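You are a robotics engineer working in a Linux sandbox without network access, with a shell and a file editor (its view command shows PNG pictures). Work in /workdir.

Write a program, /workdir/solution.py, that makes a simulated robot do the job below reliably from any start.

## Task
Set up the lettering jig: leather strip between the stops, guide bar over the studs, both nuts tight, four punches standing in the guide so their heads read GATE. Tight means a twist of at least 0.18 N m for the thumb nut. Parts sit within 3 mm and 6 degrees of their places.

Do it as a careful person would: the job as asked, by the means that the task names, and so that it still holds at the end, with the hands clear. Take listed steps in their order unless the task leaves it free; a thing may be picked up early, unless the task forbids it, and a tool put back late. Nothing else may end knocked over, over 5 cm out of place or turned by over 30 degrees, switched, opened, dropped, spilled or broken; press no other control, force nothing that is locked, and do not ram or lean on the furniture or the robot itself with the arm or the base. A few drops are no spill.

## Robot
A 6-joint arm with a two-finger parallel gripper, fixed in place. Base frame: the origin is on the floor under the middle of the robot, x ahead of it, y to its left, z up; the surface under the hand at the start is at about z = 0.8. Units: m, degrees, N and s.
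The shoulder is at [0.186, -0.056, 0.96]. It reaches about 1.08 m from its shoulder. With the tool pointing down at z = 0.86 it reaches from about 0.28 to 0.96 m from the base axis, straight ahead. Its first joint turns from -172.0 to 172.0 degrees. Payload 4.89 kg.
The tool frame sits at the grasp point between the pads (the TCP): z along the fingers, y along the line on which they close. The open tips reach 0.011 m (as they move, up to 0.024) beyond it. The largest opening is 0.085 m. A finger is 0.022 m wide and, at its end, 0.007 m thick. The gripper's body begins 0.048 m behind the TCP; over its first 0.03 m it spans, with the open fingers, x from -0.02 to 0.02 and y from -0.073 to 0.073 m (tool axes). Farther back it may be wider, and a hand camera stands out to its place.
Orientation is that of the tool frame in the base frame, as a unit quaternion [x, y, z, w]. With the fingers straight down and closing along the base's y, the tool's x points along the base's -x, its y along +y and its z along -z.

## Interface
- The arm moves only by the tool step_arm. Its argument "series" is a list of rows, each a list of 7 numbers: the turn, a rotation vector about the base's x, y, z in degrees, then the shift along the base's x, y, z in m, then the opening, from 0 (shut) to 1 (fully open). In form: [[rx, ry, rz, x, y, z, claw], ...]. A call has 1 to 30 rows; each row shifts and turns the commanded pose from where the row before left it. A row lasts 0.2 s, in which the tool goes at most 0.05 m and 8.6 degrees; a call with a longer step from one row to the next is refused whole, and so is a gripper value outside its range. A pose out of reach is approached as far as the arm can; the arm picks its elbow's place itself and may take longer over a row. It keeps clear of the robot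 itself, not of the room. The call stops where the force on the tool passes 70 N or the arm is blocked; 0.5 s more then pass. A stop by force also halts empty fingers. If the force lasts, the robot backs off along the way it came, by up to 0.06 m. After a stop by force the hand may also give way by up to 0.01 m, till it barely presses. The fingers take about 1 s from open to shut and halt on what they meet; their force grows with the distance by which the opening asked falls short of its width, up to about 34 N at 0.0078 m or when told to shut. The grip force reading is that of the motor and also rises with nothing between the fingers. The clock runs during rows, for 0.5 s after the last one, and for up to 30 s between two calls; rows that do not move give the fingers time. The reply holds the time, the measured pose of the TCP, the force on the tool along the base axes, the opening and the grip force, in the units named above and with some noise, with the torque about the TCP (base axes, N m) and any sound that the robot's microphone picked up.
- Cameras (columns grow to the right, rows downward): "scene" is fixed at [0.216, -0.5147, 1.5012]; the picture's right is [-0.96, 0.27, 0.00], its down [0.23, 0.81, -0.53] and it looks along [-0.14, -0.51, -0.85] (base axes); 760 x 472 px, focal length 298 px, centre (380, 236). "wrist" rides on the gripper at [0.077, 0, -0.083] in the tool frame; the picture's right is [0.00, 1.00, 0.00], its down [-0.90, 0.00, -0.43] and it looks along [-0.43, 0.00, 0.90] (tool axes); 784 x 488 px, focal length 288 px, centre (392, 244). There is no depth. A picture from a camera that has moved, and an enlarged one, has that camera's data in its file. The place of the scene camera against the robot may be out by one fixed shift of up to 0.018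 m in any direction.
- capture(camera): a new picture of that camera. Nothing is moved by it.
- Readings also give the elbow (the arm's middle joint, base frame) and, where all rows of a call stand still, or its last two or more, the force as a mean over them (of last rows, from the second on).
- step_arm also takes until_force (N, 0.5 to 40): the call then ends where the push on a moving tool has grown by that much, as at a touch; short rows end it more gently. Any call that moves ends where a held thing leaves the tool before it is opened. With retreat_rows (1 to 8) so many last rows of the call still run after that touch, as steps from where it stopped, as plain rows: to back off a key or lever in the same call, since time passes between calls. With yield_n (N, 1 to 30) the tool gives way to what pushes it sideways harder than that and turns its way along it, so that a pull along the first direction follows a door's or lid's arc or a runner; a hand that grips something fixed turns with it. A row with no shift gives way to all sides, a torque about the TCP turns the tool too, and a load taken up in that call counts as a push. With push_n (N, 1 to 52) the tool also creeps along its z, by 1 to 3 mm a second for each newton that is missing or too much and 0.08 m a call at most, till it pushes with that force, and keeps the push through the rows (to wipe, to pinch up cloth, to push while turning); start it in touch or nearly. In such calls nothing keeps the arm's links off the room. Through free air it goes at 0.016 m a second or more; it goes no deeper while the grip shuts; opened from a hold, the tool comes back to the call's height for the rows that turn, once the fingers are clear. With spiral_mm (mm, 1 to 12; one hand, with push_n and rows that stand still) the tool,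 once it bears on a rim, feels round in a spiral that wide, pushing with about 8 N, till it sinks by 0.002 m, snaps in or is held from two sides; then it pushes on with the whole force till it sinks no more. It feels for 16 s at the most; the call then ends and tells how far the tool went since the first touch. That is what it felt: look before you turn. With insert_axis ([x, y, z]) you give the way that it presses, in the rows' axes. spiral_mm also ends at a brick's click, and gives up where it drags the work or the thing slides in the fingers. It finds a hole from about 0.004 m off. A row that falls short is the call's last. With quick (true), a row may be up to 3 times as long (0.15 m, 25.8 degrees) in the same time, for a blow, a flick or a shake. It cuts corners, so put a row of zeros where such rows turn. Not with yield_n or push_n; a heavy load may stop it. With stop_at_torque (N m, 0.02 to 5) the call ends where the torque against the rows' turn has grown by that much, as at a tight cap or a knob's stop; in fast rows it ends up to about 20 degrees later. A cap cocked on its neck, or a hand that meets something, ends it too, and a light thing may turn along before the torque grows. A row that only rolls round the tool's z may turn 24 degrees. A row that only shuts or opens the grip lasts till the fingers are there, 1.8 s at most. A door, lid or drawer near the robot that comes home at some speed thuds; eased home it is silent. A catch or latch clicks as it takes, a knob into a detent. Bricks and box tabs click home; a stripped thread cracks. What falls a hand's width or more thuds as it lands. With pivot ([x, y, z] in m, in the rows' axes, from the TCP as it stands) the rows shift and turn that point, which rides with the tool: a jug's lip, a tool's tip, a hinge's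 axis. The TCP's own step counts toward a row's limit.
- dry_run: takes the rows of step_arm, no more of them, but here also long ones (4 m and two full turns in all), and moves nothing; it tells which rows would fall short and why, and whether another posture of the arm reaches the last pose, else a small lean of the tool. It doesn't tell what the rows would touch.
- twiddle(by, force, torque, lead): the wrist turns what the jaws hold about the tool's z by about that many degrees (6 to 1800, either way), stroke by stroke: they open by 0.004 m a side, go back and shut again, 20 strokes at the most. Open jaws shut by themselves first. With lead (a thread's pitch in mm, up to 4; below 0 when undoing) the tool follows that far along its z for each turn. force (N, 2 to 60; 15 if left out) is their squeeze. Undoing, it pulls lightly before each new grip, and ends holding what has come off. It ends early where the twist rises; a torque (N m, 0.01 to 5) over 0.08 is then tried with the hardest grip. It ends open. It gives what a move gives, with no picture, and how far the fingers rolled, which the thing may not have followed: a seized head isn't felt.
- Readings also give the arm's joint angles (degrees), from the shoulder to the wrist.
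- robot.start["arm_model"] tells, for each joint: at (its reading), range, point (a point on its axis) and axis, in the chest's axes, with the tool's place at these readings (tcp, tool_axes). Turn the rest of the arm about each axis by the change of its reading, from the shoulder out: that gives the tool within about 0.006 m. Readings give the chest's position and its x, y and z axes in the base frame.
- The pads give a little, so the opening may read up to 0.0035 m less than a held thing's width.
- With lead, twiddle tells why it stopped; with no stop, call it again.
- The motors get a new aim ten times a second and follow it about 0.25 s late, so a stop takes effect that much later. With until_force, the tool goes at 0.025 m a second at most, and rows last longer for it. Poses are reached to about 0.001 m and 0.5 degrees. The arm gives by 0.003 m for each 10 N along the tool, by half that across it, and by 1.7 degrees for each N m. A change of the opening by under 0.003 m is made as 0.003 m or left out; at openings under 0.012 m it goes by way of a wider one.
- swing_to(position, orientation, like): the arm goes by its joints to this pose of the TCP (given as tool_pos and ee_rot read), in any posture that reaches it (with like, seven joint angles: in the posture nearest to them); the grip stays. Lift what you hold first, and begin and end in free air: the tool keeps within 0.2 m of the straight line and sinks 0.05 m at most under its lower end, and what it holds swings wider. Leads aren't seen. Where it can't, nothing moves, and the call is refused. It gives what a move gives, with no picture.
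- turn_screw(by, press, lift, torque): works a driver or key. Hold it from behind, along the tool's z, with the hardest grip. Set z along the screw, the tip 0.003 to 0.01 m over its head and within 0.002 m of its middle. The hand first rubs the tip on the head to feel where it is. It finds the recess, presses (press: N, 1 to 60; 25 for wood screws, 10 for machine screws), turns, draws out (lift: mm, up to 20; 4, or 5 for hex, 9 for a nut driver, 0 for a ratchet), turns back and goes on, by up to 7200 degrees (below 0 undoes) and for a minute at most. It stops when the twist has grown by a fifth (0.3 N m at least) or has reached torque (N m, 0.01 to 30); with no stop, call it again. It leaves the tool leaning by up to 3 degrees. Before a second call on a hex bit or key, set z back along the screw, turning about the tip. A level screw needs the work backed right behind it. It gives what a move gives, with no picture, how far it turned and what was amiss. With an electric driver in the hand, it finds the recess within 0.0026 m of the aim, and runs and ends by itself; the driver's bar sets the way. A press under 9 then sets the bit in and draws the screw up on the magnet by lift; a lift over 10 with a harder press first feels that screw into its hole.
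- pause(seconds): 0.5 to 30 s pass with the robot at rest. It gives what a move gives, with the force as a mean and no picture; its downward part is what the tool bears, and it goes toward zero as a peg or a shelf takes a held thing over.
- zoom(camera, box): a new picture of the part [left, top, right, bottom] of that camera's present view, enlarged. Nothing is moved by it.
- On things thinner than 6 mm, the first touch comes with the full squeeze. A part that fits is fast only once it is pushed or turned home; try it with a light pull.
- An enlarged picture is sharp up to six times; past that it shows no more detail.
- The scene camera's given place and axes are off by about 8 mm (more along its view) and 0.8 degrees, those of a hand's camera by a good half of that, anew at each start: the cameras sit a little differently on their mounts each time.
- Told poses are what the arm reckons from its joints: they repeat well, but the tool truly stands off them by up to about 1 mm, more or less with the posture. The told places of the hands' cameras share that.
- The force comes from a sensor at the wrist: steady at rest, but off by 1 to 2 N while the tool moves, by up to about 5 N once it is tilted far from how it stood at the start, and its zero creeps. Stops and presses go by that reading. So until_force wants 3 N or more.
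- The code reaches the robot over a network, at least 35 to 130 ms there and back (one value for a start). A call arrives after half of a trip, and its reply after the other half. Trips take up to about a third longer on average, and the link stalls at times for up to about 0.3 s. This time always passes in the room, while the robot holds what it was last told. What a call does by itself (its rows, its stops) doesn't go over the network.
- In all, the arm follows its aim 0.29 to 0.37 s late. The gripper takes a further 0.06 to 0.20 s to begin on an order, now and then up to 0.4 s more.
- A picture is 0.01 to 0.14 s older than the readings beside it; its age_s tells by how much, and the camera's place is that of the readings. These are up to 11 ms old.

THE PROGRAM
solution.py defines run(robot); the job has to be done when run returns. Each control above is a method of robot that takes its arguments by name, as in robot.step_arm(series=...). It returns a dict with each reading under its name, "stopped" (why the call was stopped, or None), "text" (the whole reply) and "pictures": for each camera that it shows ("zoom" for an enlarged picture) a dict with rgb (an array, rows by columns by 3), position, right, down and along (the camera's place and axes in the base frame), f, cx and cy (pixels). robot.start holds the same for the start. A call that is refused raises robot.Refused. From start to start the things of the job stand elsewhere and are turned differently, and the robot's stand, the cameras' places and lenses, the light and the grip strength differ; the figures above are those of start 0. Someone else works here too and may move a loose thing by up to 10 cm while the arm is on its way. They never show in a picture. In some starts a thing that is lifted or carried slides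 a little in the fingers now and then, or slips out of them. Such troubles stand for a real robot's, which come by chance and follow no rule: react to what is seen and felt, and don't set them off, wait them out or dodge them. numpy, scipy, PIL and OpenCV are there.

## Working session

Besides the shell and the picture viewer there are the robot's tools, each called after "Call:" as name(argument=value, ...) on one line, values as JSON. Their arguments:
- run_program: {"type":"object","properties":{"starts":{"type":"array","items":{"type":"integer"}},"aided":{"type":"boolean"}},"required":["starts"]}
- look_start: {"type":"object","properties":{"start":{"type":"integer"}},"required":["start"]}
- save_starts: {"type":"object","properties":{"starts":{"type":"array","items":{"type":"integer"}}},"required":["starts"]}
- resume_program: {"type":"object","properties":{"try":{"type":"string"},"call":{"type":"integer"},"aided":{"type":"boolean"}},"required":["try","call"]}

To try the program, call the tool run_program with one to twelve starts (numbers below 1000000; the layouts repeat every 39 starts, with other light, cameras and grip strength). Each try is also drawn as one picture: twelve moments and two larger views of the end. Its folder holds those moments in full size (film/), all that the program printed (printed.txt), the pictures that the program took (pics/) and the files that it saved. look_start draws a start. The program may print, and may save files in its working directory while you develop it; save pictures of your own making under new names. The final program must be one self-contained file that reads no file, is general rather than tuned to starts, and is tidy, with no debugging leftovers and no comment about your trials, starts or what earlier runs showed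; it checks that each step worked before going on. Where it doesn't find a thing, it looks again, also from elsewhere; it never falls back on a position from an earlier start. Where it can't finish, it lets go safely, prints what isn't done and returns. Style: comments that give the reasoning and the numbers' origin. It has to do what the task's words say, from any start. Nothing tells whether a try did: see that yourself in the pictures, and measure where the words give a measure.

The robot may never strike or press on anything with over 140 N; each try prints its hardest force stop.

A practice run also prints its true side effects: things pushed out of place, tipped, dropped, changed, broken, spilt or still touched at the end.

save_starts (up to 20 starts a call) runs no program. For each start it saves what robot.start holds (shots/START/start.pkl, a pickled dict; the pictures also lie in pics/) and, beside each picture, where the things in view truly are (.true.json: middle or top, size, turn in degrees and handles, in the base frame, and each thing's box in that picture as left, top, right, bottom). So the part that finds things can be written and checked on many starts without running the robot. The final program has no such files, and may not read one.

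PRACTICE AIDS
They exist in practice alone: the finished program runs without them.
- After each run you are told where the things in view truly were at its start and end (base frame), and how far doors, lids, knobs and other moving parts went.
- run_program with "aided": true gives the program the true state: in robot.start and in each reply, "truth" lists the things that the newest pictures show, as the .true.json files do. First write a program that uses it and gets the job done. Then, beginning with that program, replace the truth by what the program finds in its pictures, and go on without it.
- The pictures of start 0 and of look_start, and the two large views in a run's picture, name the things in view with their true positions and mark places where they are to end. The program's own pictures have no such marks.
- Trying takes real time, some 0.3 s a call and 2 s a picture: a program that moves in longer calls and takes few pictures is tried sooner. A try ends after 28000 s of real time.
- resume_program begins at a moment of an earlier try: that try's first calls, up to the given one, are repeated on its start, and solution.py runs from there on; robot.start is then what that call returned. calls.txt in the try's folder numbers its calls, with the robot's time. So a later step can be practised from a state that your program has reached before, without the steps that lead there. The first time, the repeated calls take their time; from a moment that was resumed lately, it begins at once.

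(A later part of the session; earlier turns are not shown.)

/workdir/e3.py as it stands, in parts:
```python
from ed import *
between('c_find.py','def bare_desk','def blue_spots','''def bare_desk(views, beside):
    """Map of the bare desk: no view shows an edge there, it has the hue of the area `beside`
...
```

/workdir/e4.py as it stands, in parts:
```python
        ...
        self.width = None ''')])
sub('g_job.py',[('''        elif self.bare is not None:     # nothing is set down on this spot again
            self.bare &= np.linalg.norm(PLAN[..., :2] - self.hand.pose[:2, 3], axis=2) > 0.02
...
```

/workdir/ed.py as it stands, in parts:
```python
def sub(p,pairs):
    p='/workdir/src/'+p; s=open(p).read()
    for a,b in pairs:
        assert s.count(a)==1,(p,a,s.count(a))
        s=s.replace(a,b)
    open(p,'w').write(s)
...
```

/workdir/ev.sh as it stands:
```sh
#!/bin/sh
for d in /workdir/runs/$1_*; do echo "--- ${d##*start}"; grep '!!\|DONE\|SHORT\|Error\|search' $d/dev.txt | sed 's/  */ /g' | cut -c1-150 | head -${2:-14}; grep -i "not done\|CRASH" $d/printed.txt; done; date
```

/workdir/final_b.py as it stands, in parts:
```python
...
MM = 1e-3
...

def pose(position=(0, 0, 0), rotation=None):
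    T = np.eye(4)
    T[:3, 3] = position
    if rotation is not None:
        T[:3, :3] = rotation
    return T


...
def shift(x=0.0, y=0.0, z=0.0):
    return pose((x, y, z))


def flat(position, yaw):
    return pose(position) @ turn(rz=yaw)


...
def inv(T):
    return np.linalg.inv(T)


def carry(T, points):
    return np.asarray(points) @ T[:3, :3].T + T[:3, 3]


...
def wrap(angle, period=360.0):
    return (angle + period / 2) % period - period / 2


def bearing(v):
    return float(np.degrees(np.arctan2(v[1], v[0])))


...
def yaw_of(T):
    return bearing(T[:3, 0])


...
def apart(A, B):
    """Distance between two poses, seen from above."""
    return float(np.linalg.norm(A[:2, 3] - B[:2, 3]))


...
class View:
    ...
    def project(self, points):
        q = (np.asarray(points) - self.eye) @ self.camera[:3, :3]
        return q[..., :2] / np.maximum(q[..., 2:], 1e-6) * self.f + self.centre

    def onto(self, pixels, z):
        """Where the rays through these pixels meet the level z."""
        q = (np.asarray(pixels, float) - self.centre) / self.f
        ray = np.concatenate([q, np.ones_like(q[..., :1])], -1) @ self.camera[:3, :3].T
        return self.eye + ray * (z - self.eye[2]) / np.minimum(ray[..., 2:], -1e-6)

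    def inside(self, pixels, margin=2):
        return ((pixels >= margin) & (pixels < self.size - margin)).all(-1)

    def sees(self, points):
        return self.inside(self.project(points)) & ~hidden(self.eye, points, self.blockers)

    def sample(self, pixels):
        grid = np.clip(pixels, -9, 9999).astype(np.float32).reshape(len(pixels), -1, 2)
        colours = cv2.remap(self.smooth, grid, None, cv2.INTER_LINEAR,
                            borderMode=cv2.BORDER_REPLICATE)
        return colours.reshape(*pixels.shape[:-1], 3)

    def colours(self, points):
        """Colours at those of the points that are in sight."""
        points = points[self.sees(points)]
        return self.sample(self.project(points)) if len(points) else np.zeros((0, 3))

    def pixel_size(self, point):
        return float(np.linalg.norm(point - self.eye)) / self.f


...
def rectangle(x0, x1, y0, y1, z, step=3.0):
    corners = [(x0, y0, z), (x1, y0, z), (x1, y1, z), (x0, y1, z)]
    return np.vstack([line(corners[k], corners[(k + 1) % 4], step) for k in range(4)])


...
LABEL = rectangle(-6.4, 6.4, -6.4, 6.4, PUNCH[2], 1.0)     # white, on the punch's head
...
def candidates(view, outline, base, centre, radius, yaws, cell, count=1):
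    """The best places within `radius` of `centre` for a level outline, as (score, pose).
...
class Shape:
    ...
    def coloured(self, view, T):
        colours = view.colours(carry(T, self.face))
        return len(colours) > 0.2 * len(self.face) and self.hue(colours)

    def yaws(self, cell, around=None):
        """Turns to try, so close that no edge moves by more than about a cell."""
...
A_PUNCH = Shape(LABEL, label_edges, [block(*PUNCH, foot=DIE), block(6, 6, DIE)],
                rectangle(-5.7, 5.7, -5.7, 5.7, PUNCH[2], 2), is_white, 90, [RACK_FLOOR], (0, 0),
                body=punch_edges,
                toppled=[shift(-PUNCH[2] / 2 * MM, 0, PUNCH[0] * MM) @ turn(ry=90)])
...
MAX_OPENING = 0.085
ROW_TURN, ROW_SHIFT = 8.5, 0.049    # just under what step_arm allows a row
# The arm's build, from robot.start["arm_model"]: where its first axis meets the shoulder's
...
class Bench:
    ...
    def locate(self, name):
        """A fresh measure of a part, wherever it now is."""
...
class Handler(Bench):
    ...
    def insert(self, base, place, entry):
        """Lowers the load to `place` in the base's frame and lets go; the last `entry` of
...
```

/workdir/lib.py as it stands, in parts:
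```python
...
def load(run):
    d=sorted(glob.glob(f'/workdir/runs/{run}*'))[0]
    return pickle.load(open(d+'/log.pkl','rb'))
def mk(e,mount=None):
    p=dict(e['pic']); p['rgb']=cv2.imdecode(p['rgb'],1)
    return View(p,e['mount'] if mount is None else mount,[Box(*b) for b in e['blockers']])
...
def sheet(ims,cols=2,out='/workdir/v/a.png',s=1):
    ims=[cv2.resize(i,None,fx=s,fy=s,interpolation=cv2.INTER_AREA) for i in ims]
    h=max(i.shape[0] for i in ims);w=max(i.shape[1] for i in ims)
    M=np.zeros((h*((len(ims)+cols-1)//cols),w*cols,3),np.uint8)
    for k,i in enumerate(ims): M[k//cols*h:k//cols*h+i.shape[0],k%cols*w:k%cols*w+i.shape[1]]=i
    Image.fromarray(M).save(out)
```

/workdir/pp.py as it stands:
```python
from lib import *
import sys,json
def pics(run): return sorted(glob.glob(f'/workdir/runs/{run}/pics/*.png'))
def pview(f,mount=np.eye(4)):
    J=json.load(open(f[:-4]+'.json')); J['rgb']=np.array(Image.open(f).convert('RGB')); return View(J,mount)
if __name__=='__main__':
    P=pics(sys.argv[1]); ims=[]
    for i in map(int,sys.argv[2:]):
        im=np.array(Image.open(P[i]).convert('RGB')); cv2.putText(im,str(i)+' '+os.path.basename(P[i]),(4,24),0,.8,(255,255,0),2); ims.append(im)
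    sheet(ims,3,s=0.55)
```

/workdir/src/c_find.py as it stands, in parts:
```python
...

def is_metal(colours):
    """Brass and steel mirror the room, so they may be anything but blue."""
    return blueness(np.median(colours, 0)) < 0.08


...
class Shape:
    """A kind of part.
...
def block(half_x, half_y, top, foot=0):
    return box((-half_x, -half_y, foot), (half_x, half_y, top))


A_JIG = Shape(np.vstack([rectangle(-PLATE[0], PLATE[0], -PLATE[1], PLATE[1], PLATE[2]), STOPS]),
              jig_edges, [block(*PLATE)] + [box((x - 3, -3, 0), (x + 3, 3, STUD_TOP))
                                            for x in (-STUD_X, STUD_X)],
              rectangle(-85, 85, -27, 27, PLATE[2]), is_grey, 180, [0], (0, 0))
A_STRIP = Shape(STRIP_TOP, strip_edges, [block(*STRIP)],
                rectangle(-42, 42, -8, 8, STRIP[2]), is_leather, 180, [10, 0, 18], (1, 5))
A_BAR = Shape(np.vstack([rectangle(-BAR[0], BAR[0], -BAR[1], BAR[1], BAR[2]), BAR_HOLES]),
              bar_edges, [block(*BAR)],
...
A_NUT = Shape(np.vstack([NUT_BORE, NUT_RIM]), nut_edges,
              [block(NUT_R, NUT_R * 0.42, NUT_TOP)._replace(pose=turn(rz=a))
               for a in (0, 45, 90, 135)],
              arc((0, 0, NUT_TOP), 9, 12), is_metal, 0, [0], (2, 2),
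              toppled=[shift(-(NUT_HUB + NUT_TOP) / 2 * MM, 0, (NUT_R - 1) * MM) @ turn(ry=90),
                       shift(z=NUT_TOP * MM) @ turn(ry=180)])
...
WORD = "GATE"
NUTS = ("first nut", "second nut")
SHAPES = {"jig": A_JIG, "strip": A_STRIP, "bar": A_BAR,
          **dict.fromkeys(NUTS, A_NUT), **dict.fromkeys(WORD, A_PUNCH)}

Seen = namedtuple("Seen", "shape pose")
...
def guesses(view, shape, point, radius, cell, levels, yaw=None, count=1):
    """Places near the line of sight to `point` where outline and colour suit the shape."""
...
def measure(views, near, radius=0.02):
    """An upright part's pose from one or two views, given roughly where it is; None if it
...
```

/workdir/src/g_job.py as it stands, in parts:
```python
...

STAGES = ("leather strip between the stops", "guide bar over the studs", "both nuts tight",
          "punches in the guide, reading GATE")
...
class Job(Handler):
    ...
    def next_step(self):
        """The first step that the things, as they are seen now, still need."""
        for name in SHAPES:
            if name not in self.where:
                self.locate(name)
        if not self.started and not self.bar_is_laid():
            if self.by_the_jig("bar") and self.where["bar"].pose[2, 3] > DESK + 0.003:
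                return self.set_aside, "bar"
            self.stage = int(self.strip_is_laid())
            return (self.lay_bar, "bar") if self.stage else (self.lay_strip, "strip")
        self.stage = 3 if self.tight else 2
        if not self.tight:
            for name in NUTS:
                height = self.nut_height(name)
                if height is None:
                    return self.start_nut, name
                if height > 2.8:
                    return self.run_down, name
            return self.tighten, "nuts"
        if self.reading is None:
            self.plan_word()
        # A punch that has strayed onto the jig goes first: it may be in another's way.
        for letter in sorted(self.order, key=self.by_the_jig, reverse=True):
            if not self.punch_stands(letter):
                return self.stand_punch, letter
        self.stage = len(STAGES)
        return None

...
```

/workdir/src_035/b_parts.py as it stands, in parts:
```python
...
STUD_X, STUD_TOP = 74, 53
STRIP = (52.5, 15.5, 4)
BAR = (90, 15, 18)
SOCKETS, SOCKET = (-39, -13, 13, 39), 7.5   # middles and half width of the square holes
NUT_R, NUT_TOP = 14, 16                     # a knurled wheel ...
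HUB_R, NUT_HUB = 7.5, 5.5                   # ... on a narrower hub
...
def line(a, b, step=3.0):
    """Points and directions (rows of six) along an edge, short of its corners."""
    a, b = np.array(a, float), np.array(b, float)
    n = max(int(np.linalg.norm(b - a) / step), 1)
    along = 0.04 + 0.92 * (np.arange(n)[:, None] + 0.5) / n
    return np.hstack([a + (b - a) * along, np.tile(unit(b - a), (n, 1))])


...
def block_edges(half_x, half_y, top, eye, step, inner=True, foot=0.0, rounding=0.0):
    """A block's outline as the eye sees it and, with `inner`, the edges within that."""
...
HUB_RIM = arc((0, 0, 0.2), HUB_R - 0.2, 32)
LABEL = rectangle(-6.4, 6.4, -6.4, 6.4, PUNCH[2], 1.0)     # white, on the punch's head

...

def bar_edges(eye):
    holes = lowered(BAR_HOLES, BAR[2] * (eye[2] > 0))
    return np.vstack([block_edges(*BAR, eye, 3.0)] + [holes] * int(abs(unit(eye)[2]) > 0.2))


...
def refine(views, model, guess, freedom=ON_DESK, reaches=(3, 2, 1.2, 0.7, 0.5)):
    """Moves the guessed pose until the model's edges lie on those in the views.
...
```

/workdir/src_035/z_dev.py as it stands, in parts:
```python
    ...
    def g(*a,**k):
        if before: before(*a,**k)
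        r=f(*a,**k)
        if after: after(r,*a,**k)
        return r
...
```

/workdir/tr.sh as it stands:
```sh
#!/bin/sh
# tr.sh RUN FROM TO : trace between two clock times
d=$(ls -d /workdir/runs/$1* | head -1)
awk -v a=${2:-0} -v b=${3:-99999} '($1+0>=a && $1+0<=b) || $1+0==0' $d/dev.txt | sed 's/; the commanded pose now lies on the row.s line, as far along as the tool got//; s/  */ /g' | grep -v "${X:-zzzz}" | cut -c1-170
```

```bash
cd /workdir && ./ev.sh 052 20; cat tq.sh; cat lib.py | head -30
```

```text
--- 181
 61.0 !! a part slipped out of the fingers ['lay_strip', 'insert', 'ferry', 'fly', 'follow', 'step'] [469.1 -692.5 898.6 y156.5 t179.4]
 62.5 search strip
1028.3 == DONE
--- 182
 58.0 !! a part slipped out of the fingers ['lay_strip', 'insert', 'ferry', 'fly', 'follow', 'step'] [538.4 -429.6 860.2 y133.2 t179.7]
 59.5 search strip
 161.1 !! a part slipped out of the fingers ['lay_bar', 'fetch', 'take', 'ferry', 'fly', 'follow', 'step'] [641.3 -353.6 860.6 y-157.3 t179.6]
 162.6 search bar
 931.1 !! a part slipped out of the fingers ['stand_punch', 'insert', 'ferry', 'fly', 'follow', 'step'] [681.3 -455.9 961.3 y-176.8 t179.5]
 932.4 search A
1241.0 == DONE
--- 187
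 70.0 !! a part slipped out of the fingers ['lay_strip', 'insert', 'ferry', 'fly', 'follow', 'step'] [551.7 -471.5 873.0 y128.6 t179.8]
 71.5 search strip
1102.2 == DONE
--- 188
 62.6 !! a part slipped out of the fingers ['lay_strip', 'insert', 'ferry', 'fly', 'follow', 'step'] [381.9 -401.9 898.1 y122.0 t179.7]
 64.4 search strip
 494.9 !! a part slipped out of the fingers ['start_nut', 'insert', 'ferry', 'fly', 'follow', 'step'] [417.6 -570.6 863.4 y68.0 t179.5]
 496.5 search second nut
1201.6 == DONE
--- 190
 115.2 !! a part slipped out of the fingers ['lay_bar', 'insert', 'ferry', 'fly', 'follow', 'step'] [509.4 478.5 903.2 y-98.8 t179.4]
 116.7 search bar
1039.5 == DONE
--- 191
 35.3 search G
 67.5 search E
 168.3 !! the E is nowhere to be seen ['next_step', 'locate', 'search', 'search'] [616.6 -544.7 1032.0 y-129.4 t179.7]
 168.3 search E
 279.2 !! a part slipped out of the fingers ['lay_bar', 'insert', 'ferry', 'fly', 'follow', 'step'] [601.8 -451.7 869.7 y-165.4 t179.8]
 280.7 search bar
 391.9 !! a part slipped out of the fingers ['start_nut', 'insert', 'ferry', 'fly', 'follow', 'step'] [435.9 -540.6 859.7 y111.1 t179.7]
 393.4 search first nut
 447.2 !! the fingers met something on the way down ['start_nut', 'fetch', 'take', 'reach_down'] [400.6 -541.6 831.9 y117.6 t180.0]
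1082.0 !! a part slipped out of the fingers ['stand_punch', 'fetch', 'take', 'ferry', 'fly', 'follow', 'step'] [756.7 -463.9 909.2 y170.5 t179.9]
1083.3 search G
1342.3 == DONE
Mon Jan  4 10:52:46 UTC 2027
#!/bin/sh
# terse trace
X="${X:-refit\|letter\|offset\|set_down\|rummage\|search\|hover}" /workdir/tr.sh "$@" | grep "^ *[0-9]" | awk '!(/fallen/ && p~/fallen/ && $3==q) && !(/stop:/ && p~/stop:/ && /touch/) {print} {p=$0;q=$3}' | sed 's/push: .*/push/; s/A_//; s/\[.[a-z_]*., .*.\] \[/[/' | cut -c1-135
import glob,os,pickle
from PIL import Image, ImageDraw
for f in sorted(glob.glob('/workdir/src/[a-y]_*.py')): exec(compile(open(f).read(),f,'exec'))
np.set_printoptions(suppress=True, linewidth=220, precision=2)
def ps(T): return f"[{T[0,3]*1e3:.1f} {T[1,3]*1e3:.1f} {T[2,3]*1e3:.1f} yaw {yaw_of(T):.2f} tilt {tilt_of(T):.2f}]"
def pv(T): return str(np.r_[Rotation.from_matrix(T[:3,:3]).as_rotvec(degrees=True),T[:3,3]*1e3].round(2))
def load(run):
    d=sorted(glob.glob(f'/workdir/runs/{run}*'))[0]
    return pickle.load(open(d+'/log.pkl','rb'))
def mk(e,mount=None):
    p=dict(e['pic']); p['rgb']=cv2.imdecode(p['rgb'],1)
    return View(p,e['mount'] if mount is None else mount,[Box(*b) for b in e['blockers']])
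def draw(v,items=(),s=1,text='',boxes=()):
    im=cv2.resize(v.rgb.clip(0,255).astype(np.uint8),None,fx=s,fy=s,interpolation=cv2.INTER_CUBIC)
    cols=[(255,0,0),(0,255,0),(255,0,255),(0,255,255)]
    for k,(model,T) in enumerate(items):
        e=model(carry(inv(T),v.eye)/MM) if callable(model) else model; W=carry(T,e[:,:3]*MM); W=W[v.sees(W)]
        for a in v.project(W): cv2.circle(im,(int(round((a[0]+.5)*s-.5)),int(round((a[1]+.5)*s-.5))),1,cols[k%4],-1)
    for b in boxes:
        c=np.array(list(itertools.product(*zip(b.lo,b.hi)))); h=cv2.convexHull((v.project(carry(b.pose,c))*s).clip(-5000,5000).astype(np.int32)); cv2.polylines(im,[h],True,(0,255,255),1)
    cv2.putText(im,text,(4,14),0,.45,(255,255,0),1)
    return im
def sheet(ims,cols=2,out='/workdir/v/a.png',s=1):
    ims=[cv2.resize(i,None,fx=s,fy=s,interpolation=cv2.INTER_AREA) for i in ims]
    h=max(i.shape[0] for i in ims);w=max(i.shape[1] for i in ims)
    M=np.zeros((h*((len(ims)+cols-1)//cols),w*cols,3),np.uint8)
    for k,i in enumerate(ims): M[k//cols*h:k//cols*h+i.shape[0],k%cols*w:k%cols*w+i.shape[1]]=i
    Image.fromarray(M).save(out)
```

```bash
cd /workdir && sed -n '1,400p' runs/052_start191/dev.txt | awk '$1<200' | sed 's/  */ /g' | grep -v "offset\|refit" | cut -c1-110 | grep -n "PUNCH\|letter\|search\|mount\|!!" | awk '!(/ NO / && ++n>25)' | head -90
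```

```text
6: 19.0 mount [ 0.2 0.3 -0.1 1.5 1.7 -14.8] 0.162
11: 23.3 meas [11] A_PUNCH OK [764.2 -416.3 805.0 y80.4 t0.0] s0.99 48 d0.8
12: 23.3 letter A 170
13: 35.3 meas [14] A_PUNCH NO [66.3 -716.2 805.0 y11.0 t0.0] s0.38 48 d6.7
14: 35.3 meas [15] A_PUNCH NO [111.0 -707.6 805.0 y11.2 t0.0] s0.52 48 d2.5
15: 35.3 meas [16] A_PUNCH NO [90.5 -711.4 805.0 y13.9 t0.0] s0.52 48 d4.2
16: 35.3 meas [17] A_PUNCH NO [66.2 -716.2 805.0 y11.0 t0.0] s0.38 48 d6.7
17: 35.3 meas [18] A_PUNCH NO [111.0 -707.7 805.0 y10.8 t0.0] s0.52 48 d2.5
18: 35.3 meas [19] A_PUNCH NO [90.5 -711.5 805.0 y13.8 t0.0] s0.52 48 d4.2
19: 35.3 meas [20] A_PUNCH NO [66.3 -716.1 805.0 y10.9 t0.0] s0.37 48 d6.8
20: 35.3 meas [21] A_PUNCH NO [111.0 -707.7 805.0 y10.8 t0.0] s0.53 48 d2.5
21: 35.3 meas [22] A_PUNCH NO [90.5 -711.5 805.0 y11.9 t0.0] s0.51 48 d4.1
22: 35.3 search G
23: 40.5 meas [24] A_PUNCH NO [530.2 -343.0 805.0 y16.3 t0.0] s0.98 48 d0.3
24: 40.5 meas [25] A_PUNCH NO [552.3 -337.3 805.0 y13.0 t0.0] s0.98 48 d0.3
25: 49.5 meas [29] A_PUNCH NO [564.2 -330.0 805.0 y16.7 t0.0] s0.98 48 d0.4
26: 52.6 meas [31] A_PUNCH OK [803.2 -471.5 805.0 y80.2 t0.0] s0.99 18 d0.3
27: 52.6 letter T 170
28: 52.6 meas [32] A_PUNCH OK [755.9 -463.4 805.0 y80.5 t0.0] s0.99 42 d0.5
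29: 52.6 letter G 170
30: 58.7 meas [33, 34] A_PUNCH OK [755.9 -463.8 805.0 y170.4 t0.0] s0.99 96 d0.3
31: 58.7 letter G 170
32: 61.8 meas [36] A_PUNCH NO [530.2 -343.2 805.0 y13.0 t0.0] s0.98 48 d0.6
33: 67.5 meas [39] A_PUNCH NO [110.8 -707.6 805.0 y11.3 t0.0] s0.52 48 d2.6
34: 67.5 meas [40] A_PUNCH NO [66.6 -719.0 805.0 y13.0 t0.0] s0.40 48 d7.5
35: 67.5 meas [41] A_PUNCH NO [100.7 -712.4 805.0 y11.3 t0.0] s0.40 48 d1.5
36: 67.5 search E
37: 80.2 meas [46] A_PUNCH NO [541.9 -336.0 805.0 y13.0 t0.0] s0.98 48 d0.2
38: 80.2 meas [47] A_PUNCH NO [608.4 -318.7 805.0 y13.1 t0.0] s0.98 48 d0.7
46: 168.3 !! the E is nowhere to be seen ['next_step', 'locate', 'search', 'search'] [616.6 -544.7 1032.0 y-129.4
47: 168.3 search E
48: 175.4 meas [71] A_PUNCH NO [548.8 -506.1 805.0 y14.0 t0.0] s0.44 29 d5.1
49: 184.4 meas [75] A_PUNCH NO [564.0 -330.0 805.0 y13.2 t0.0] s0.98 48 d0.3
50: 184.4 meas [76] A_PUNCH NO [608.3 -318.4 805.0 y13.2 t0.0] s0.98 48 d0.5
51: 187.6 meas [78] A_PUNCH OK [811.2 -424.0 805.0 y80.2 t0.0] s0.99 48 d0.5
52: 187.6 letter E 170
53: 193.9 meas [79, 80] A_PUNCH OK [811.6 -424.9 804.3 y170.4 t0.0] s0.99 96 d1.0
54: 193.9 letter E 170
```

```bash
cd /workdir && cat > t63.py <<'E'
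from lib import *
L,_=load('052_start191')
P={'G':(.757,-.465),'A':(.765,-.417),'T':(.804,-.473),'E':(.812,-.425)}
ims=[]
for i,e in enumerate(L[:80]):
    if e['pic']['f']>400: continue
    v=mk(e); pts=np.array([(*p,.865) for p in P.values()])
    if not v.inside(v.project(pts)).any(): continue
    out=[]
    for n,p in zip(P,pts):
        if not v.sees(p[None])[0]: out.append(n+':hid'); continue
        s,T=candidates(v,LABEL,.805,p,.004,A_PUNCH.yaws(.0012),.0012)[0]
        c=v.colours(carry(T,A_PUNCH.face)); out.append('%s:%.2f %s%s'%(n,s,np.median(c,0).astype(int) if len(c) else '','W' if A_PUNCH.coloured(v,T) else '-'))
    print(i,e['tag'],*out)
    c=v.project(pts).mean(0).astype(int); im=np.pad(v.rgb,((60,60),(60,60),(0,0)))[c[1]:c[1]+120,c[0]:c[0]+120]
    if im.shape[:2]==(120,120): im=cv2.resize(im.astype(np.uint8),None,fx=2.5,fy=2.5,interpolation=cv2.INTER_CUBIC); cv2.putText(im,str(i),(4,16),0,.6,(255,255,0),2); ims.append(im)
sheet(ims[:12],4)
E
python3 t63.py | cut -c1-170
```

```text
0 find_bar G:0.28 [145  86  48]- A:0.33 [131  82  48]- T:0.20 [194 130  89]- E:0.30 [193 131  99]-
6 survey G:0.73 [204 155 125]- A:0.73 [210 167 140]W T:0.77 [212 161 128]- E:0.75 [211 158 130]-
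12 survey G:0.70 [189 144 116]- A:0.77 [195 151 124]- T:0.74 [197 150 126]- E:0.55 [189 141 113]-
13 survey G:hid A:hid T:hid E:hid
23 sightings G:0.78 [214 163 133]- A:0.78 [218 176 149]W T:0.81 [217 172 141]W E:0.81 [213 166 135]-
26 sightings G:0.69 [197 150 123]- A:0.69 [200 154 128]- T:0.77 [200 154 127]- E:0.53 [201 148 121]-
27 sightings G:hid A:hid T:hid E:hid
28 sightings G:0.73 [215 167 139]- A:0.85 [224 181 151]W T:0.82 [202 155 127]- E:0.80 [203 155 128]-
30 sightings G:0.78 [221 178 152]W A:0.82 [228 190 156]W T:hid E:0.73 [214 165 134]-
35 survey G:0.74 [218 172 139]- A:0.82 [227 195 164]W T:0.78 [218 181 147]W E:0.79 [227 178 146]-
37 survey G:0.71 [174 129 103]- A:0.75 [173 132 108]- T:0.71 [184 140 113]- E:0.54 [180 134 110]-
38 survey G:hid A:hid T:hid E:hid
42 sightings G:0.75 [206 155 125]- A:0.78 [212 167 136]- T:0.77 [214 165 133]- E:0.79 [213 158 129]-
43 sightings G:0.74 [201 153 124]- A:0.76 [204 157 130]- T:0.73 [213 168 139]W E:0.62 [206 156 128]-
44 sightings G:hid A:hid T:hid E:hid
45 sightings G:0.68 [194 149 122]- A:0.84 [208 163 137]W T:0.76 [177 135 111]- E:0.79 [189 146 120]-
48 sightings G:0.74 [215 167 140]W A:0.81 [221 177 148]W T:hid E:0.71 [207 161 135]W
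70 sightings G:0.75 [214 166 138]- A:0.80 [221 181 154]W T:0.78 [220 177 147]W E:0.79 [213 164 134]-
72 sightings G:0.67 [176 130 102]- A:0.65 [185 141 117]- T:0.75 [190 145 120]- E:0.60 [188 140 114]-
73 sightings G:hid A:hid T:hid E:hid
74 sightings G:hid A:0.79 [218 174 147]W T:0.80 [199 153 126]- E:0.81 [204 157 128]-
77 sightings G:0.82 [235 196 161]W A:0.85 [236 203 171]W T:hid E:0.75 [233 189 158]W
```

View /workdir/v/a.png

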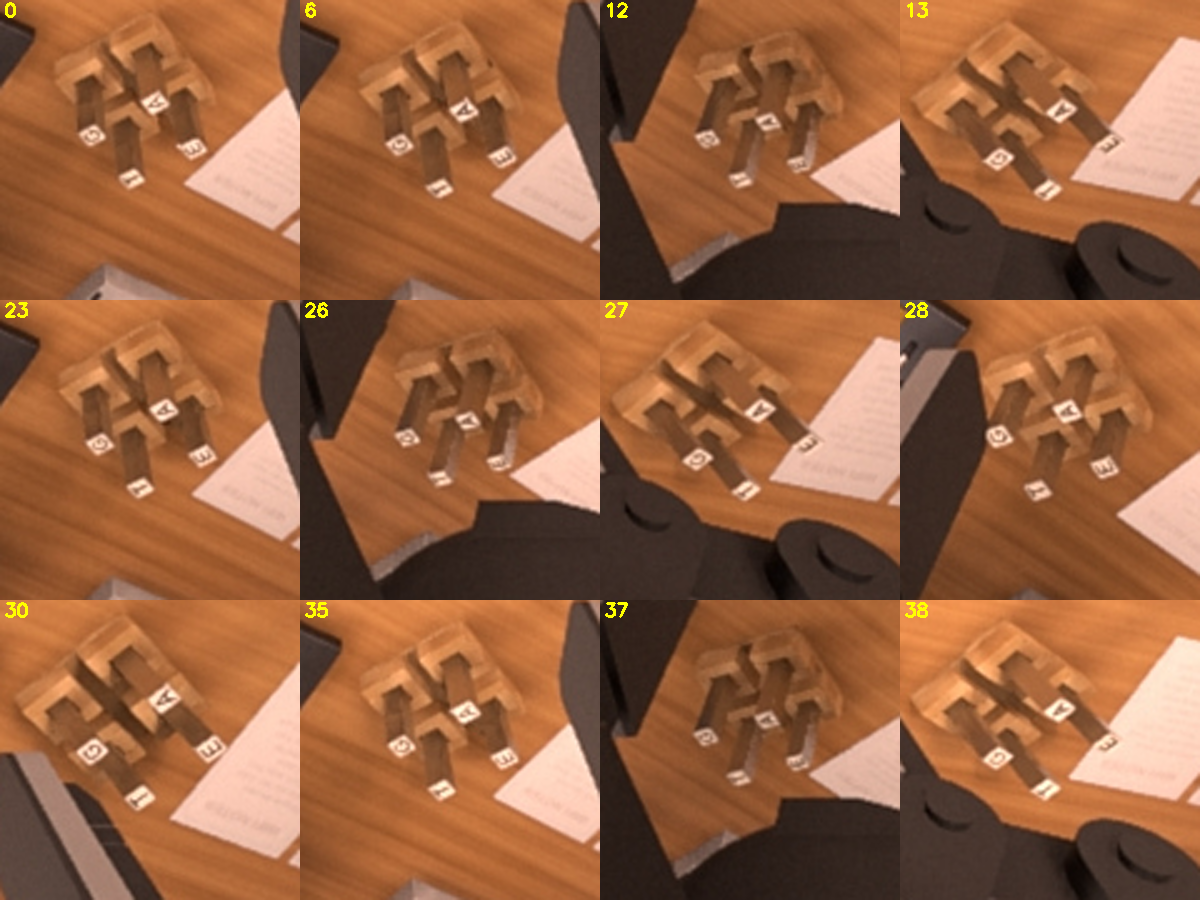

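```bash
cd /workdir && ls runs/051_start181/pics/*.png | head -52 | tail -32 | xargs -n1 basename | sed 's/.png//' | tr '\n' ' '; echo; sed -n '28,90p' runs/051_start181/calls.txt | tr '\n' ';' | sed 's/step_arm/s/g; s/ s / /g'; sed -i 's/sheet(ims,3,s=0.55)/sheet(ims,4,s=0.42)/' pp.py; python3 pp.py 051_start181 21 22 23 24 25 26 27 28 34 35 36 37
```

```text
035_zoom 037_zoom 040_zoom 048_zoom 055_zoom 057_zoom 060_zoom 063_zoom 065_zoom 068_wrist 070_wrist 073_wrist 075_zoom 078_zoom 092_zoom 095_zoom 104_zoom 108_zoom 117_zoom 119_zoom 122_zoom 124_zoom 126_zoom 129_zoom 131_zoom 133_zoom 141_zoom 145_zoom 153_zoom 155_zoom 157_zoom 159_zoom 
28 40.2 s;29 40.3 zoom;30 43.1 s;31 43.1 zoom;32 45.6 s;33 45.7 zoom;34 47.6 s;35 49.2 s;36 51.9 s;37 53.3 s;38 54.6 s;39 56.3 s;40 56.3 zoom;41 59.3 s;42 60.8 s;43 62.4 s;44 64.9 s;45 65.0 zoom;46 68.3 s;47 68.3 zoom;48 71.6 s;49 71.7 zoom;50 78.9 s;51 79.0 zoom;52 81.5 s;53 81.5 zoom;54 84.4 s;55 84.5 capture;56 86.8 s;57 86.9 capture;58 89.6 s;59 89.7 capture;60 93.2 s;61 93.3 zoom;62 95.8 s;63 95.8 zoom;64 107.7 s;65 109.8 s;66 112.9 s;67 113.9 s;68 115.4 s;69 116.7 s;70 119.5 s;71 121.0 s;72 123.1 s;73 125.5 s;74 125.6 zoom;75 128.1 s;76 128.2 zoom;77 130.1 s;78 131.6 s;79 134.7 s;80 135.7 s;81 137.2 s;82 138.4 s;83 140.5 s;84 140.6 zoom;85 144.1 s;86 147.0 s;87 147.0 zoom;88 147.9 s;89 149.0 s;90 150.8 s;
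```

View /workdir/v/a.png

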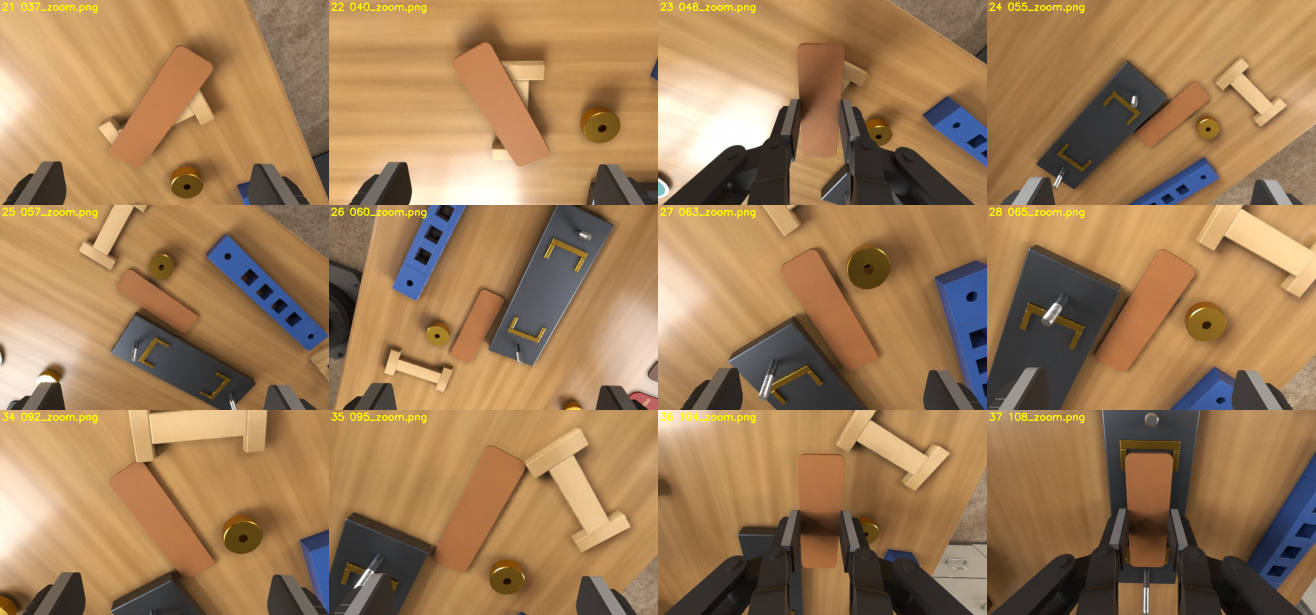

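```bash
cd /workdir && python3 - <<'E'
import json,glob,collections
S=collections.Counter()
for f in glob.glob('shots/*/pics/*.true.json')+glob.glob('shots/*/*.true.json'):
    J=json.load(open(f)); J=J if isinstance(J,list) else J.get('things',J)
    for t in J:
        if t['name']=='wooden rest': S[tuple(t['size'])]+=1; ex=t
print(S,ex)
E
for s in 187 190; do echo == $s; awk '{printf "%s:%s%s ", $1,int($2),substr($4,1,1)}' runs/051_start$s/calls.txt | cut -c250-1500; echo; done
```

```text
Counter({(0.084, 0.04, 0.01): 268}) {'name': 'wooden rest', 'centre': [0.328, -0.44, 0.805], 'size': [0.084, 0.04, 0.01], 'yaw': -86.0, 'tilt': 0, 'foot_top_z': [0.8, 0.81], 'box': [310, 312, 351, 357]}
== 187
6s 39:58s 40:61s 41:62s 42:64s 43:66s 44:67s 45:67z 46:73s 47:76s 48:76z 49:77s 50:78s 51:80s 52:81s 53:83s 54:84s 55:86s 56:86z 57:89s 58:89z 59:91s 60:91z 61:93s 62:93z 63:97s 64:97z 65:102s 66:102z 67:104s 68:106s 69:109s 70:111s 71:112s 72:114s 73:115z 74:118s 75:120s 76:120z 77:121s 78:122s 79:123s 80:125s 81:126s 82:131s 83:132s 84:134s 85:135s 86:137s 87:137z 88:140s 89:140z 90:141s 91:142z 92:144s 93:144z 94:147s 95:147z 96:150s 97:150z 98:152s 99:154s 100:157s 101:158s 102:160s 103:162s 104:162z 105:166s 106:168s 107:168z 108:169s 109:171s 110:173s 111:174s 112:176s 113:177s 114:178z 115:180s 116:180z 117:182s 118:182z 119:185s 120:185z 121:189s 122:190s 123:192s 124:193s 125:195s 126:196s 127:250t 128:256s 129:257s 130:299t 131:301s 132:302s 133:304s 134:304z 135:306s 136:307z 137:308s 138:308z 139:311s 140:311z 141:313s 142:313z 143:315s 144:318s 145:324s 146:325s 147:325z 148:327s 149:329s 150:335s 151:336s 152:338s 153:341s 154:343s 155:344s 156:346s 157:347z 158:351s 159:352s 160:352z 161:353s 162:355s 163:356s 164:357s 165:359s 166:361s 167:362s 168:363s 169:365s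 170:367s 171:367z 172:370s 173:370z 174:372s 175:372z 176:374s 177:375z 178:378s 179:380s 180:382s 181:383s 182:384s 183:386s 184:440t 185:445s 186:489t 187

== 190
 39:53s 40:56s 41:57s 42:59s 43:60s 44:62s 45:62z 46:66s 47:69s 48:69z 49:70s 50:71s 51:73s 52:74s 53:76s 54:78s 55:78z 56:81s 57:81z 58:82s 59:82z 60:85s 61:85z 62:89s 63:89z 64:94s 65:94z 66:97s 67:98s 68:101s 69:102s 70:104s 71:105s 72:107s 73:108s 74:109s 75:112s 76:112z 77:115s 78:115z 79:119s 80:119z 81:126s 82:126z 83:129s 84:129z 85:132s 86:132c 87:134s 88:134c 89:137s 90:137c 91:140s 92:140z 93:143s 94:143z 95:145s 96:145z 97:147s 98:147z 99:150s 100:150z 101:155s 102:155z 103:158s 104:160s 105:163s 106:164s 107:166s 108:168s 109:168z 110:171s 111:173s 112:173z 113:174s 114:175s 115:176s 116:180s 117:182s 118:187s 119:189s 120:191s 121:193s 122:193z 123:194s 124:195s 125:197s 126:201s 127:203s 128:205s 129:205z 130:206s 131:214s 132:214z 133:215s 134:219s 135:220s 136:221s 137:223s 138:224s 139:229s 140:229z 141:232s 142:232z 143:233s 144:233z 145:236s 146:236z 147:238s 148:238z 149:243s 150:243z 151:246s 152:246z 153:248s 154:248z 155:251s 156:252s 157:255s 158:256s 159:258s 160:259s 161:261s 162:261z 163:267s 164:268s 165:268z 166:269s 167:270s 168:276s 169:277s 170:278s 171:280s 172:282s 173:282z 174:284s 175:284z 176:286s 177:286z 178:289s 179:289z 180:291s 181:291z 182:294s 183:294z 184:296s 185:297s 186:300s 187:302s
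```

```bash
cd /workdir && cat > pc.py <<'E'
from pp import *
def bycall(run):
    C=[int(l.split()[0]) for l in open(f'/workdir/runs/{run}/calls.txt') if l.split()[3] in('zoom','capture')]
    return dict(zip(C,pics(run)[2:]))
if __name__=='__main__':
    B=bycall(sys.argv[1]); ims=[]
    for i in map(int,sys.argv[2:]):
        im=np.array(Image.open(B[i]).convert('RGB')); cv2.putText(im,str(i),(4,24),0,.8,(255,255,0),2); ims.append(im)
    sheet(ims,4,s=0.42)
E
awk '$1>225{printf "%s", ($4=="zoom"? " "$1"z": substr($4,1,1))}' runs/051_start187/calls.txt; python3 pc.py 051_start190 100 102 108 112 122 129 132 140
```

```text
stssssssssstsssssstsss 248zs 250zs 252zs 254zs 256zs 258zsssssss 266zss 269zssssss 276zs 278zs 280zs 282zs 284zs 286zs 288zs 290zssssssss 299zss 302zsssssssss 312zssssssss 321zss 324zsssssss 332zs 334zs 336zs 338zs 340zs 342zs 344zs 346zsssssss 354zss 357zssssss 364zs 366zs 368zs 370zs 372zs 374zs 376zs 378zs 380zs 382zsssssss 390zss 393zssssssssss 404zs 406zs 408zs 410zs 412zs 414zs 416zs 418zs 420zs 422zs 424zs 426zsssssss 434zss 437zsssssss 445zs 447zs 449zs 451zs 453zs 455zs 457zs 459zs 461zs 463zs 465zs 467zTraceback (most recent call last):
  File "/workdir/pc.py", line 8, in <module>
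    im=np.array(Image.open(B[i]).convert('RGB')); cv2.putText(im,str(i),(4,24),0,.8,(255,255,0),2); ims.append(im)
                           ~^^^
KeyError: 108
```

View /workdir/v/a.png

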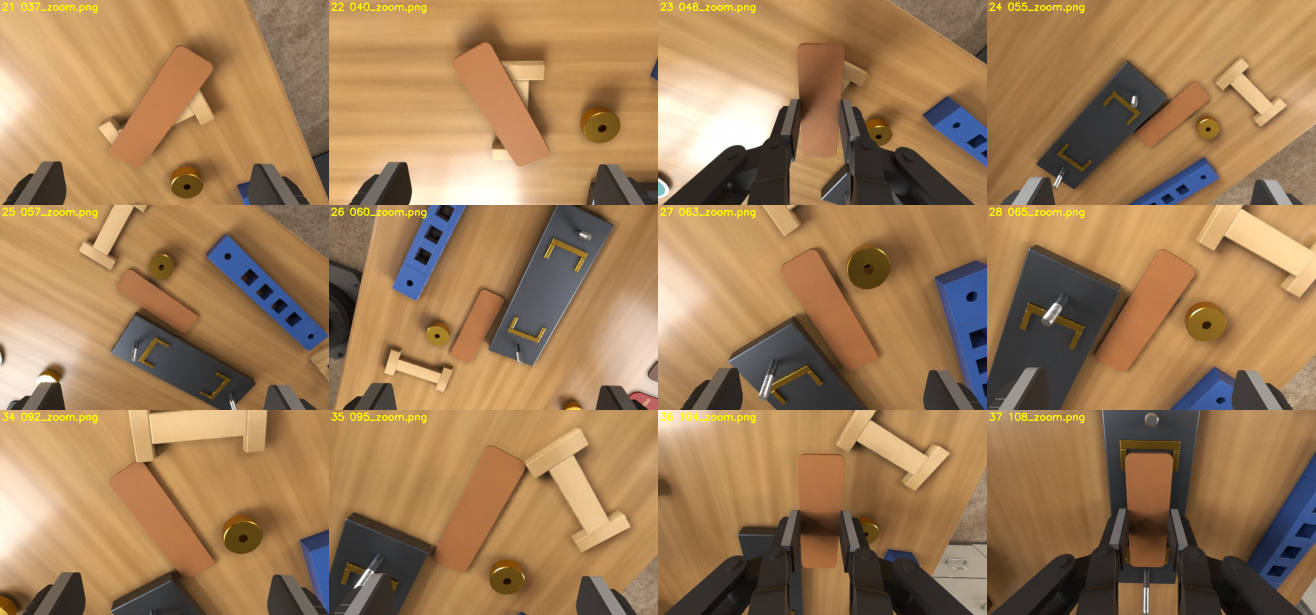

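```bash
cd /workdir && python3 - <<'E'
from pc import *
ims=[]
for run,cs in (('051_start190',(100,102,109,112,122,129,132,140)),('051_start187',(299,302,312,321))):
    B=bycall(run)
    for i in cs:
        im=np.array(Image.open(B[i]).convert('RGB')); cv2.putText(im,run[-3:]+':'+str(i),(4,24),0,.8,(255,255,0),2); ims.append(im)
sheet(ims,4,s=0.42)
E
```

```text
(no output)
```

View /workdir/v/a.png

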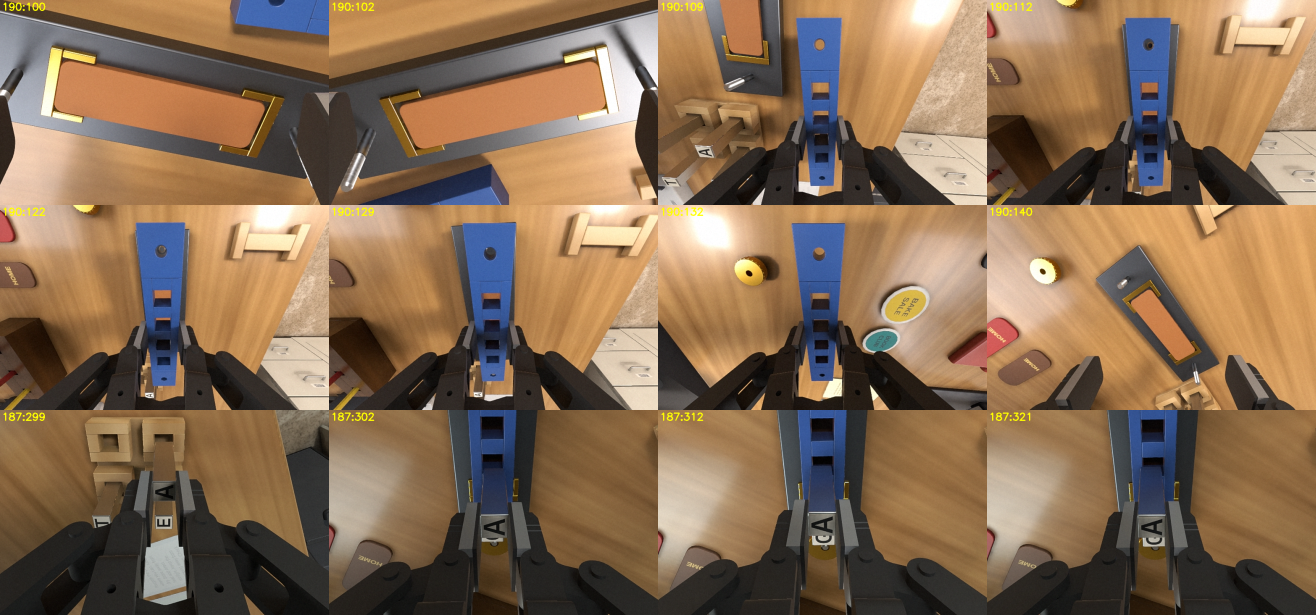

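```bash
cd /workdir && cat > t64.py <<'E'
from lib import *
L,_=load('052_start182')
R=flat((.470,-.378,.8),-87)
def outline(x0=32,hy=10,z0=10,z1=10):
    return np.vstack([rectangle(-x0,x0,-hy,hy,z0,2.0)]+[rectangle(*sorted((s*x0,s*42)),-20,20,z1,2.0) for s in (1,-1)])
C=[]
for i,e in enumerate(L):
    v=mk(e); W=carry(R,outline()[:,:3]*MM)
    if v.sees(W).all() and v.pixel_size(R[:3,3])<0.0007: C.append((v.pixel_size(R[:3,3]),i,bearing(v.eye-R[:3,3])))
C.sort(); K=[]
for c in C:
    if all(abs(wrap(c[2]-k[2]))>50 for k in K): K.append(c)
print(K); ims=[]
for _,i,_ in K[:3]:
    v=mk(L[i]); x,y=np.meshgrid(np.arange(-55,55,.25),np.arange(-32,32,.25))
    im=v.sample(v.project(carry(R,np.dstack([x,y,0*x+10])*MM))).clip(0,255).astype(np.uint8)
    for p in outline(): cv2.circle(im,(int((p[0]+55)*4),int((p[1]+32)*4)),1,(0,0,255),-1)
    cv2.putText(im,str((carry(inv(R),v.eye)/MM).astype(int)),(4,14),0,.5,(0,0,0),1); ims.append(im)
sheet(ims,3)
E
python3 t64.py
```

```text
[(0.0003278334789968246, 20, 63.45027701550051), (0.0003303892913265712, 19, 124.90054919683575), (0.0005331856505835749, 22, -102.12834194041736), (0.0005822674293576959, 24, 2.821602457227212)]
```

View /workdir/v/a.png

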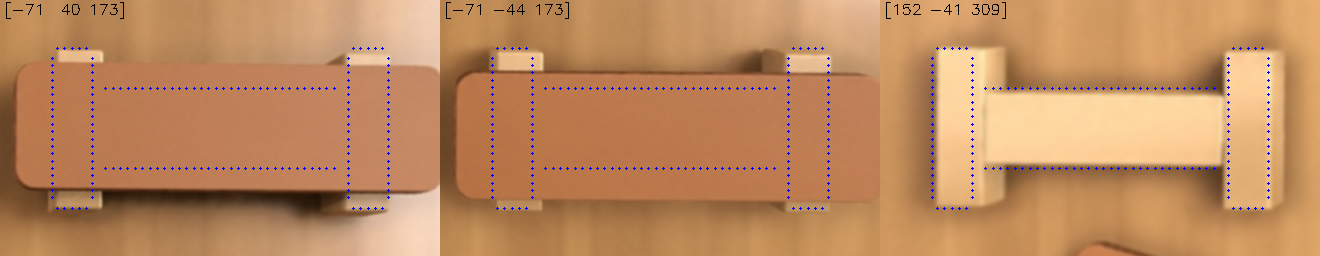

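```bash
cd /workdir && cp -r src src_052 && cat > /tmp/e.py <<'E'
import sys; sys.path.insert(0,'/workdir')
from ed import *
sub('b_parts.py',[
('''STRIP = (52.5, 15.5, 4)
''','''STRIP = (52.5, 15.5, 4)
CLEAT, CLEAT_X = (6, 20, 10), 36    # the strip's wooden rest: two cleats ...
TIE = (30, 9, 4)                    # ... and a low tie between them
'''),
('''LABEL = rectangle(''','''TIE_SIDES = np.vstack([line((-TIE[0], y, TIE[2]), (TIE[0], y, TIE[2]), 2.0)
                       for y in (-TIE[1], TIE[1])])
LABEL = rectangle('''),
('''def bar_edges(eye):''','''def rest_edges(eye):
    return np.vstack([block_edges(*CLEAT, eye - [x, 0, 0], 2.0, inner=False) + [x, 0, 0, 0, 0, 0]
                      for x in (-CLEAT_X, CLEAT_X)] + [TIE_SIDES])


def bar_edges(eye):'''),
])
sub('c_find.py',[
('''def is_metal(colours):''','''def is_wood(colours):
    red, green, blue = np.median(colours, 0)
    return blue < 0.95 * green < red


def is_metal(colours):'''),
('''A_BAR = Shape(''','''A_REST = Shape(np.vstack([rectangle(x - CLEAT[0], x + CLEAT[0], -CLEAT[1], CLEAT[1], CLEAT[2], 2.0)
                          for x in (-CLEAT_X, CLEAT_X)] + [TIE_SIDES]),
               rest_edges, [block(*TIE)] + [block(*CLEAT)._replace(pose=shift(x * MM))
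                                            for x in (-CLEAT_X, CLEAT_X)],
               rectangle(-38, 38, -5, 5, TIE[2]), is_wood, 180, [0], (0, 0))
A_BAR = Shape('''),
('''SHAPES = {"jig": A_JIG, "strip": A_STRIP, "bar": A_BAR,
          **dict.fromkeys(NUTS, A_NUT), **dict.fromkeys(WORD, A_PUNCH)}
''','''PARTS = {"jig": A_JIG, "strip": A_STRIP, "bar": A_BAR,
         **dict.fromkeys(NUTS, A_NUT), **dict.fromkeys(WORD, A_PUNCH)}
SHAPES = {**PARTS, "rest": A_REST}      # it shows once the strip is off it, and is kept clear of
'''),
])
sub('g_job.py',[('''        for name in SHAPES:
            if name not in self.where:
                self.locate(name)''','''        for name in PARTS:
            if name not in self.where:
                self.locate(name)''')])
E
python3 /tmp/e.py && cat > t65.py <<'E'
from lib import *
from multiprocessing import Pool
import sys
def one(d):
    cv2.setNumThreads(1)
    L,_=pickle.load(open(d,'rb')); out=[]; R=None; S=None; wide=[]; zoom=[]; false=[]
    for i,e in enumerate(L):
        for t in e['truth'] or []:
            if t['name']=='wooden rest': R=flat((*t['centre'][:2],.8),t['yaw'])
            if t['name']=='leather strip': S=flat(t['centre'],t['yaw'])
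        if R is None or S is None or apart(R,S)<0.06: continue
        W=carry(R,A_REST.outline[:,:3]*MM)
        if e['tag']=='survey' and e['pic']['f']<400 and len(wide)<3:
            v=mk(e)
            if not v.sees(W).all(): wide.append('hid'); continue
            G=[g for g in guesses(v,A_REST,v.onto(v.centre,.8),.35,.002,[.8],count=30) if g[0]>.52]
            k=[j for j,g in enumerate(G) if apart(g[1],R)<.008 and abs(wrap(yaw_of(g[1])-yaw_of(R),180))<8]
            wide.append('%d/%d:%.2f'%(k[0],len(G),G[k[0]][0]) if k else '-/%d'%len(G))
        elif e['pic']['f']>400 and len(zoom)<4:
            p=e['pic']
            if np.linalg.norm(np.array(p['position'])-R[:3,3])/p['f']>.0007: continue
            v=mk(e)
            if v.sees(W).all() and v.inside(v.project(W),15).all():
                f=refine([v],rest_edges,R); m=measure([v],Seen(A_REST,R@shift(.002,-.002)),.008)
                zoom.append('%.2f%s'%(f.support,'(%.0f)'%(apart(m.pose,R)*1e3) if m else 'NO'))
    return d.split('/')[1].replace('_start','_'),wide,zoom
if __name__=='__main__':
    D=sorted(glob.glob('runs/04[89]*/log.pkl')+glob.glob('runs/052*/log.pkl')+glob.glob('runs/036*/log.pkl'))
    with Pool(8) as p:
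        for n,w,z in p.imap(one,D):
            if w or z: print(n,*w,'|',*z)
E
nproc; OMP_NUM_THREADS=1 timeout 560 python3 t65.py
```

```text
2
036_131 0/1:0.70 0/1:0.58 0/1:0.68 |
036_132 0/1:0.76 0/1:0.74 0/1:0.80 |
036_135 0/1:0.81 0/1:0.75 0/1:0.81 | 0.86(1)
036_140 0/1:0.82 0/1:0.74 0/1:0.79 |
048_1062 0/1:0.79 0/1:0.75 0/1:0.81 | 0.80(1)
049_1009 0/1:0.79 0/1:0.75 0/1:0.78 | 0.83(2) 0.83(2) 0.82(2) 0.84(2)
049_1047 0/1:0.80 0/1:0.75 0/1:0.79 |
049_1064 0/1:0.80 0/1:0.80 0/1:0.82 |
049_1121 0/1:0.81 0/1:0.65 0/1:0.80 |
049_1152 0/1:0.76 0/1:0.62 0/1:0.73 | 0.82(2)
052_181 0/1:0.83 0/1:0.73 0/1:0.78 |
052_182 0/1:0.77 0/1:0.73 0/1:0.79 | 0.88(1) 0.89(1) 0.80(3) 0.75(2)
052_188 0/1:0.79 0/1:0.75 0/1:0.80 |
052_190 0/1:0.82 0/1:0.80 0/1:0.80 | 0.83(2) 0.83(2) 0.83(2) 0.83(1)
052_191 0/1:0.74 0/1:0.60 0/1:0.74 | 0.76(3) 0.67(4) 0.83(1) 0.80(3)
```

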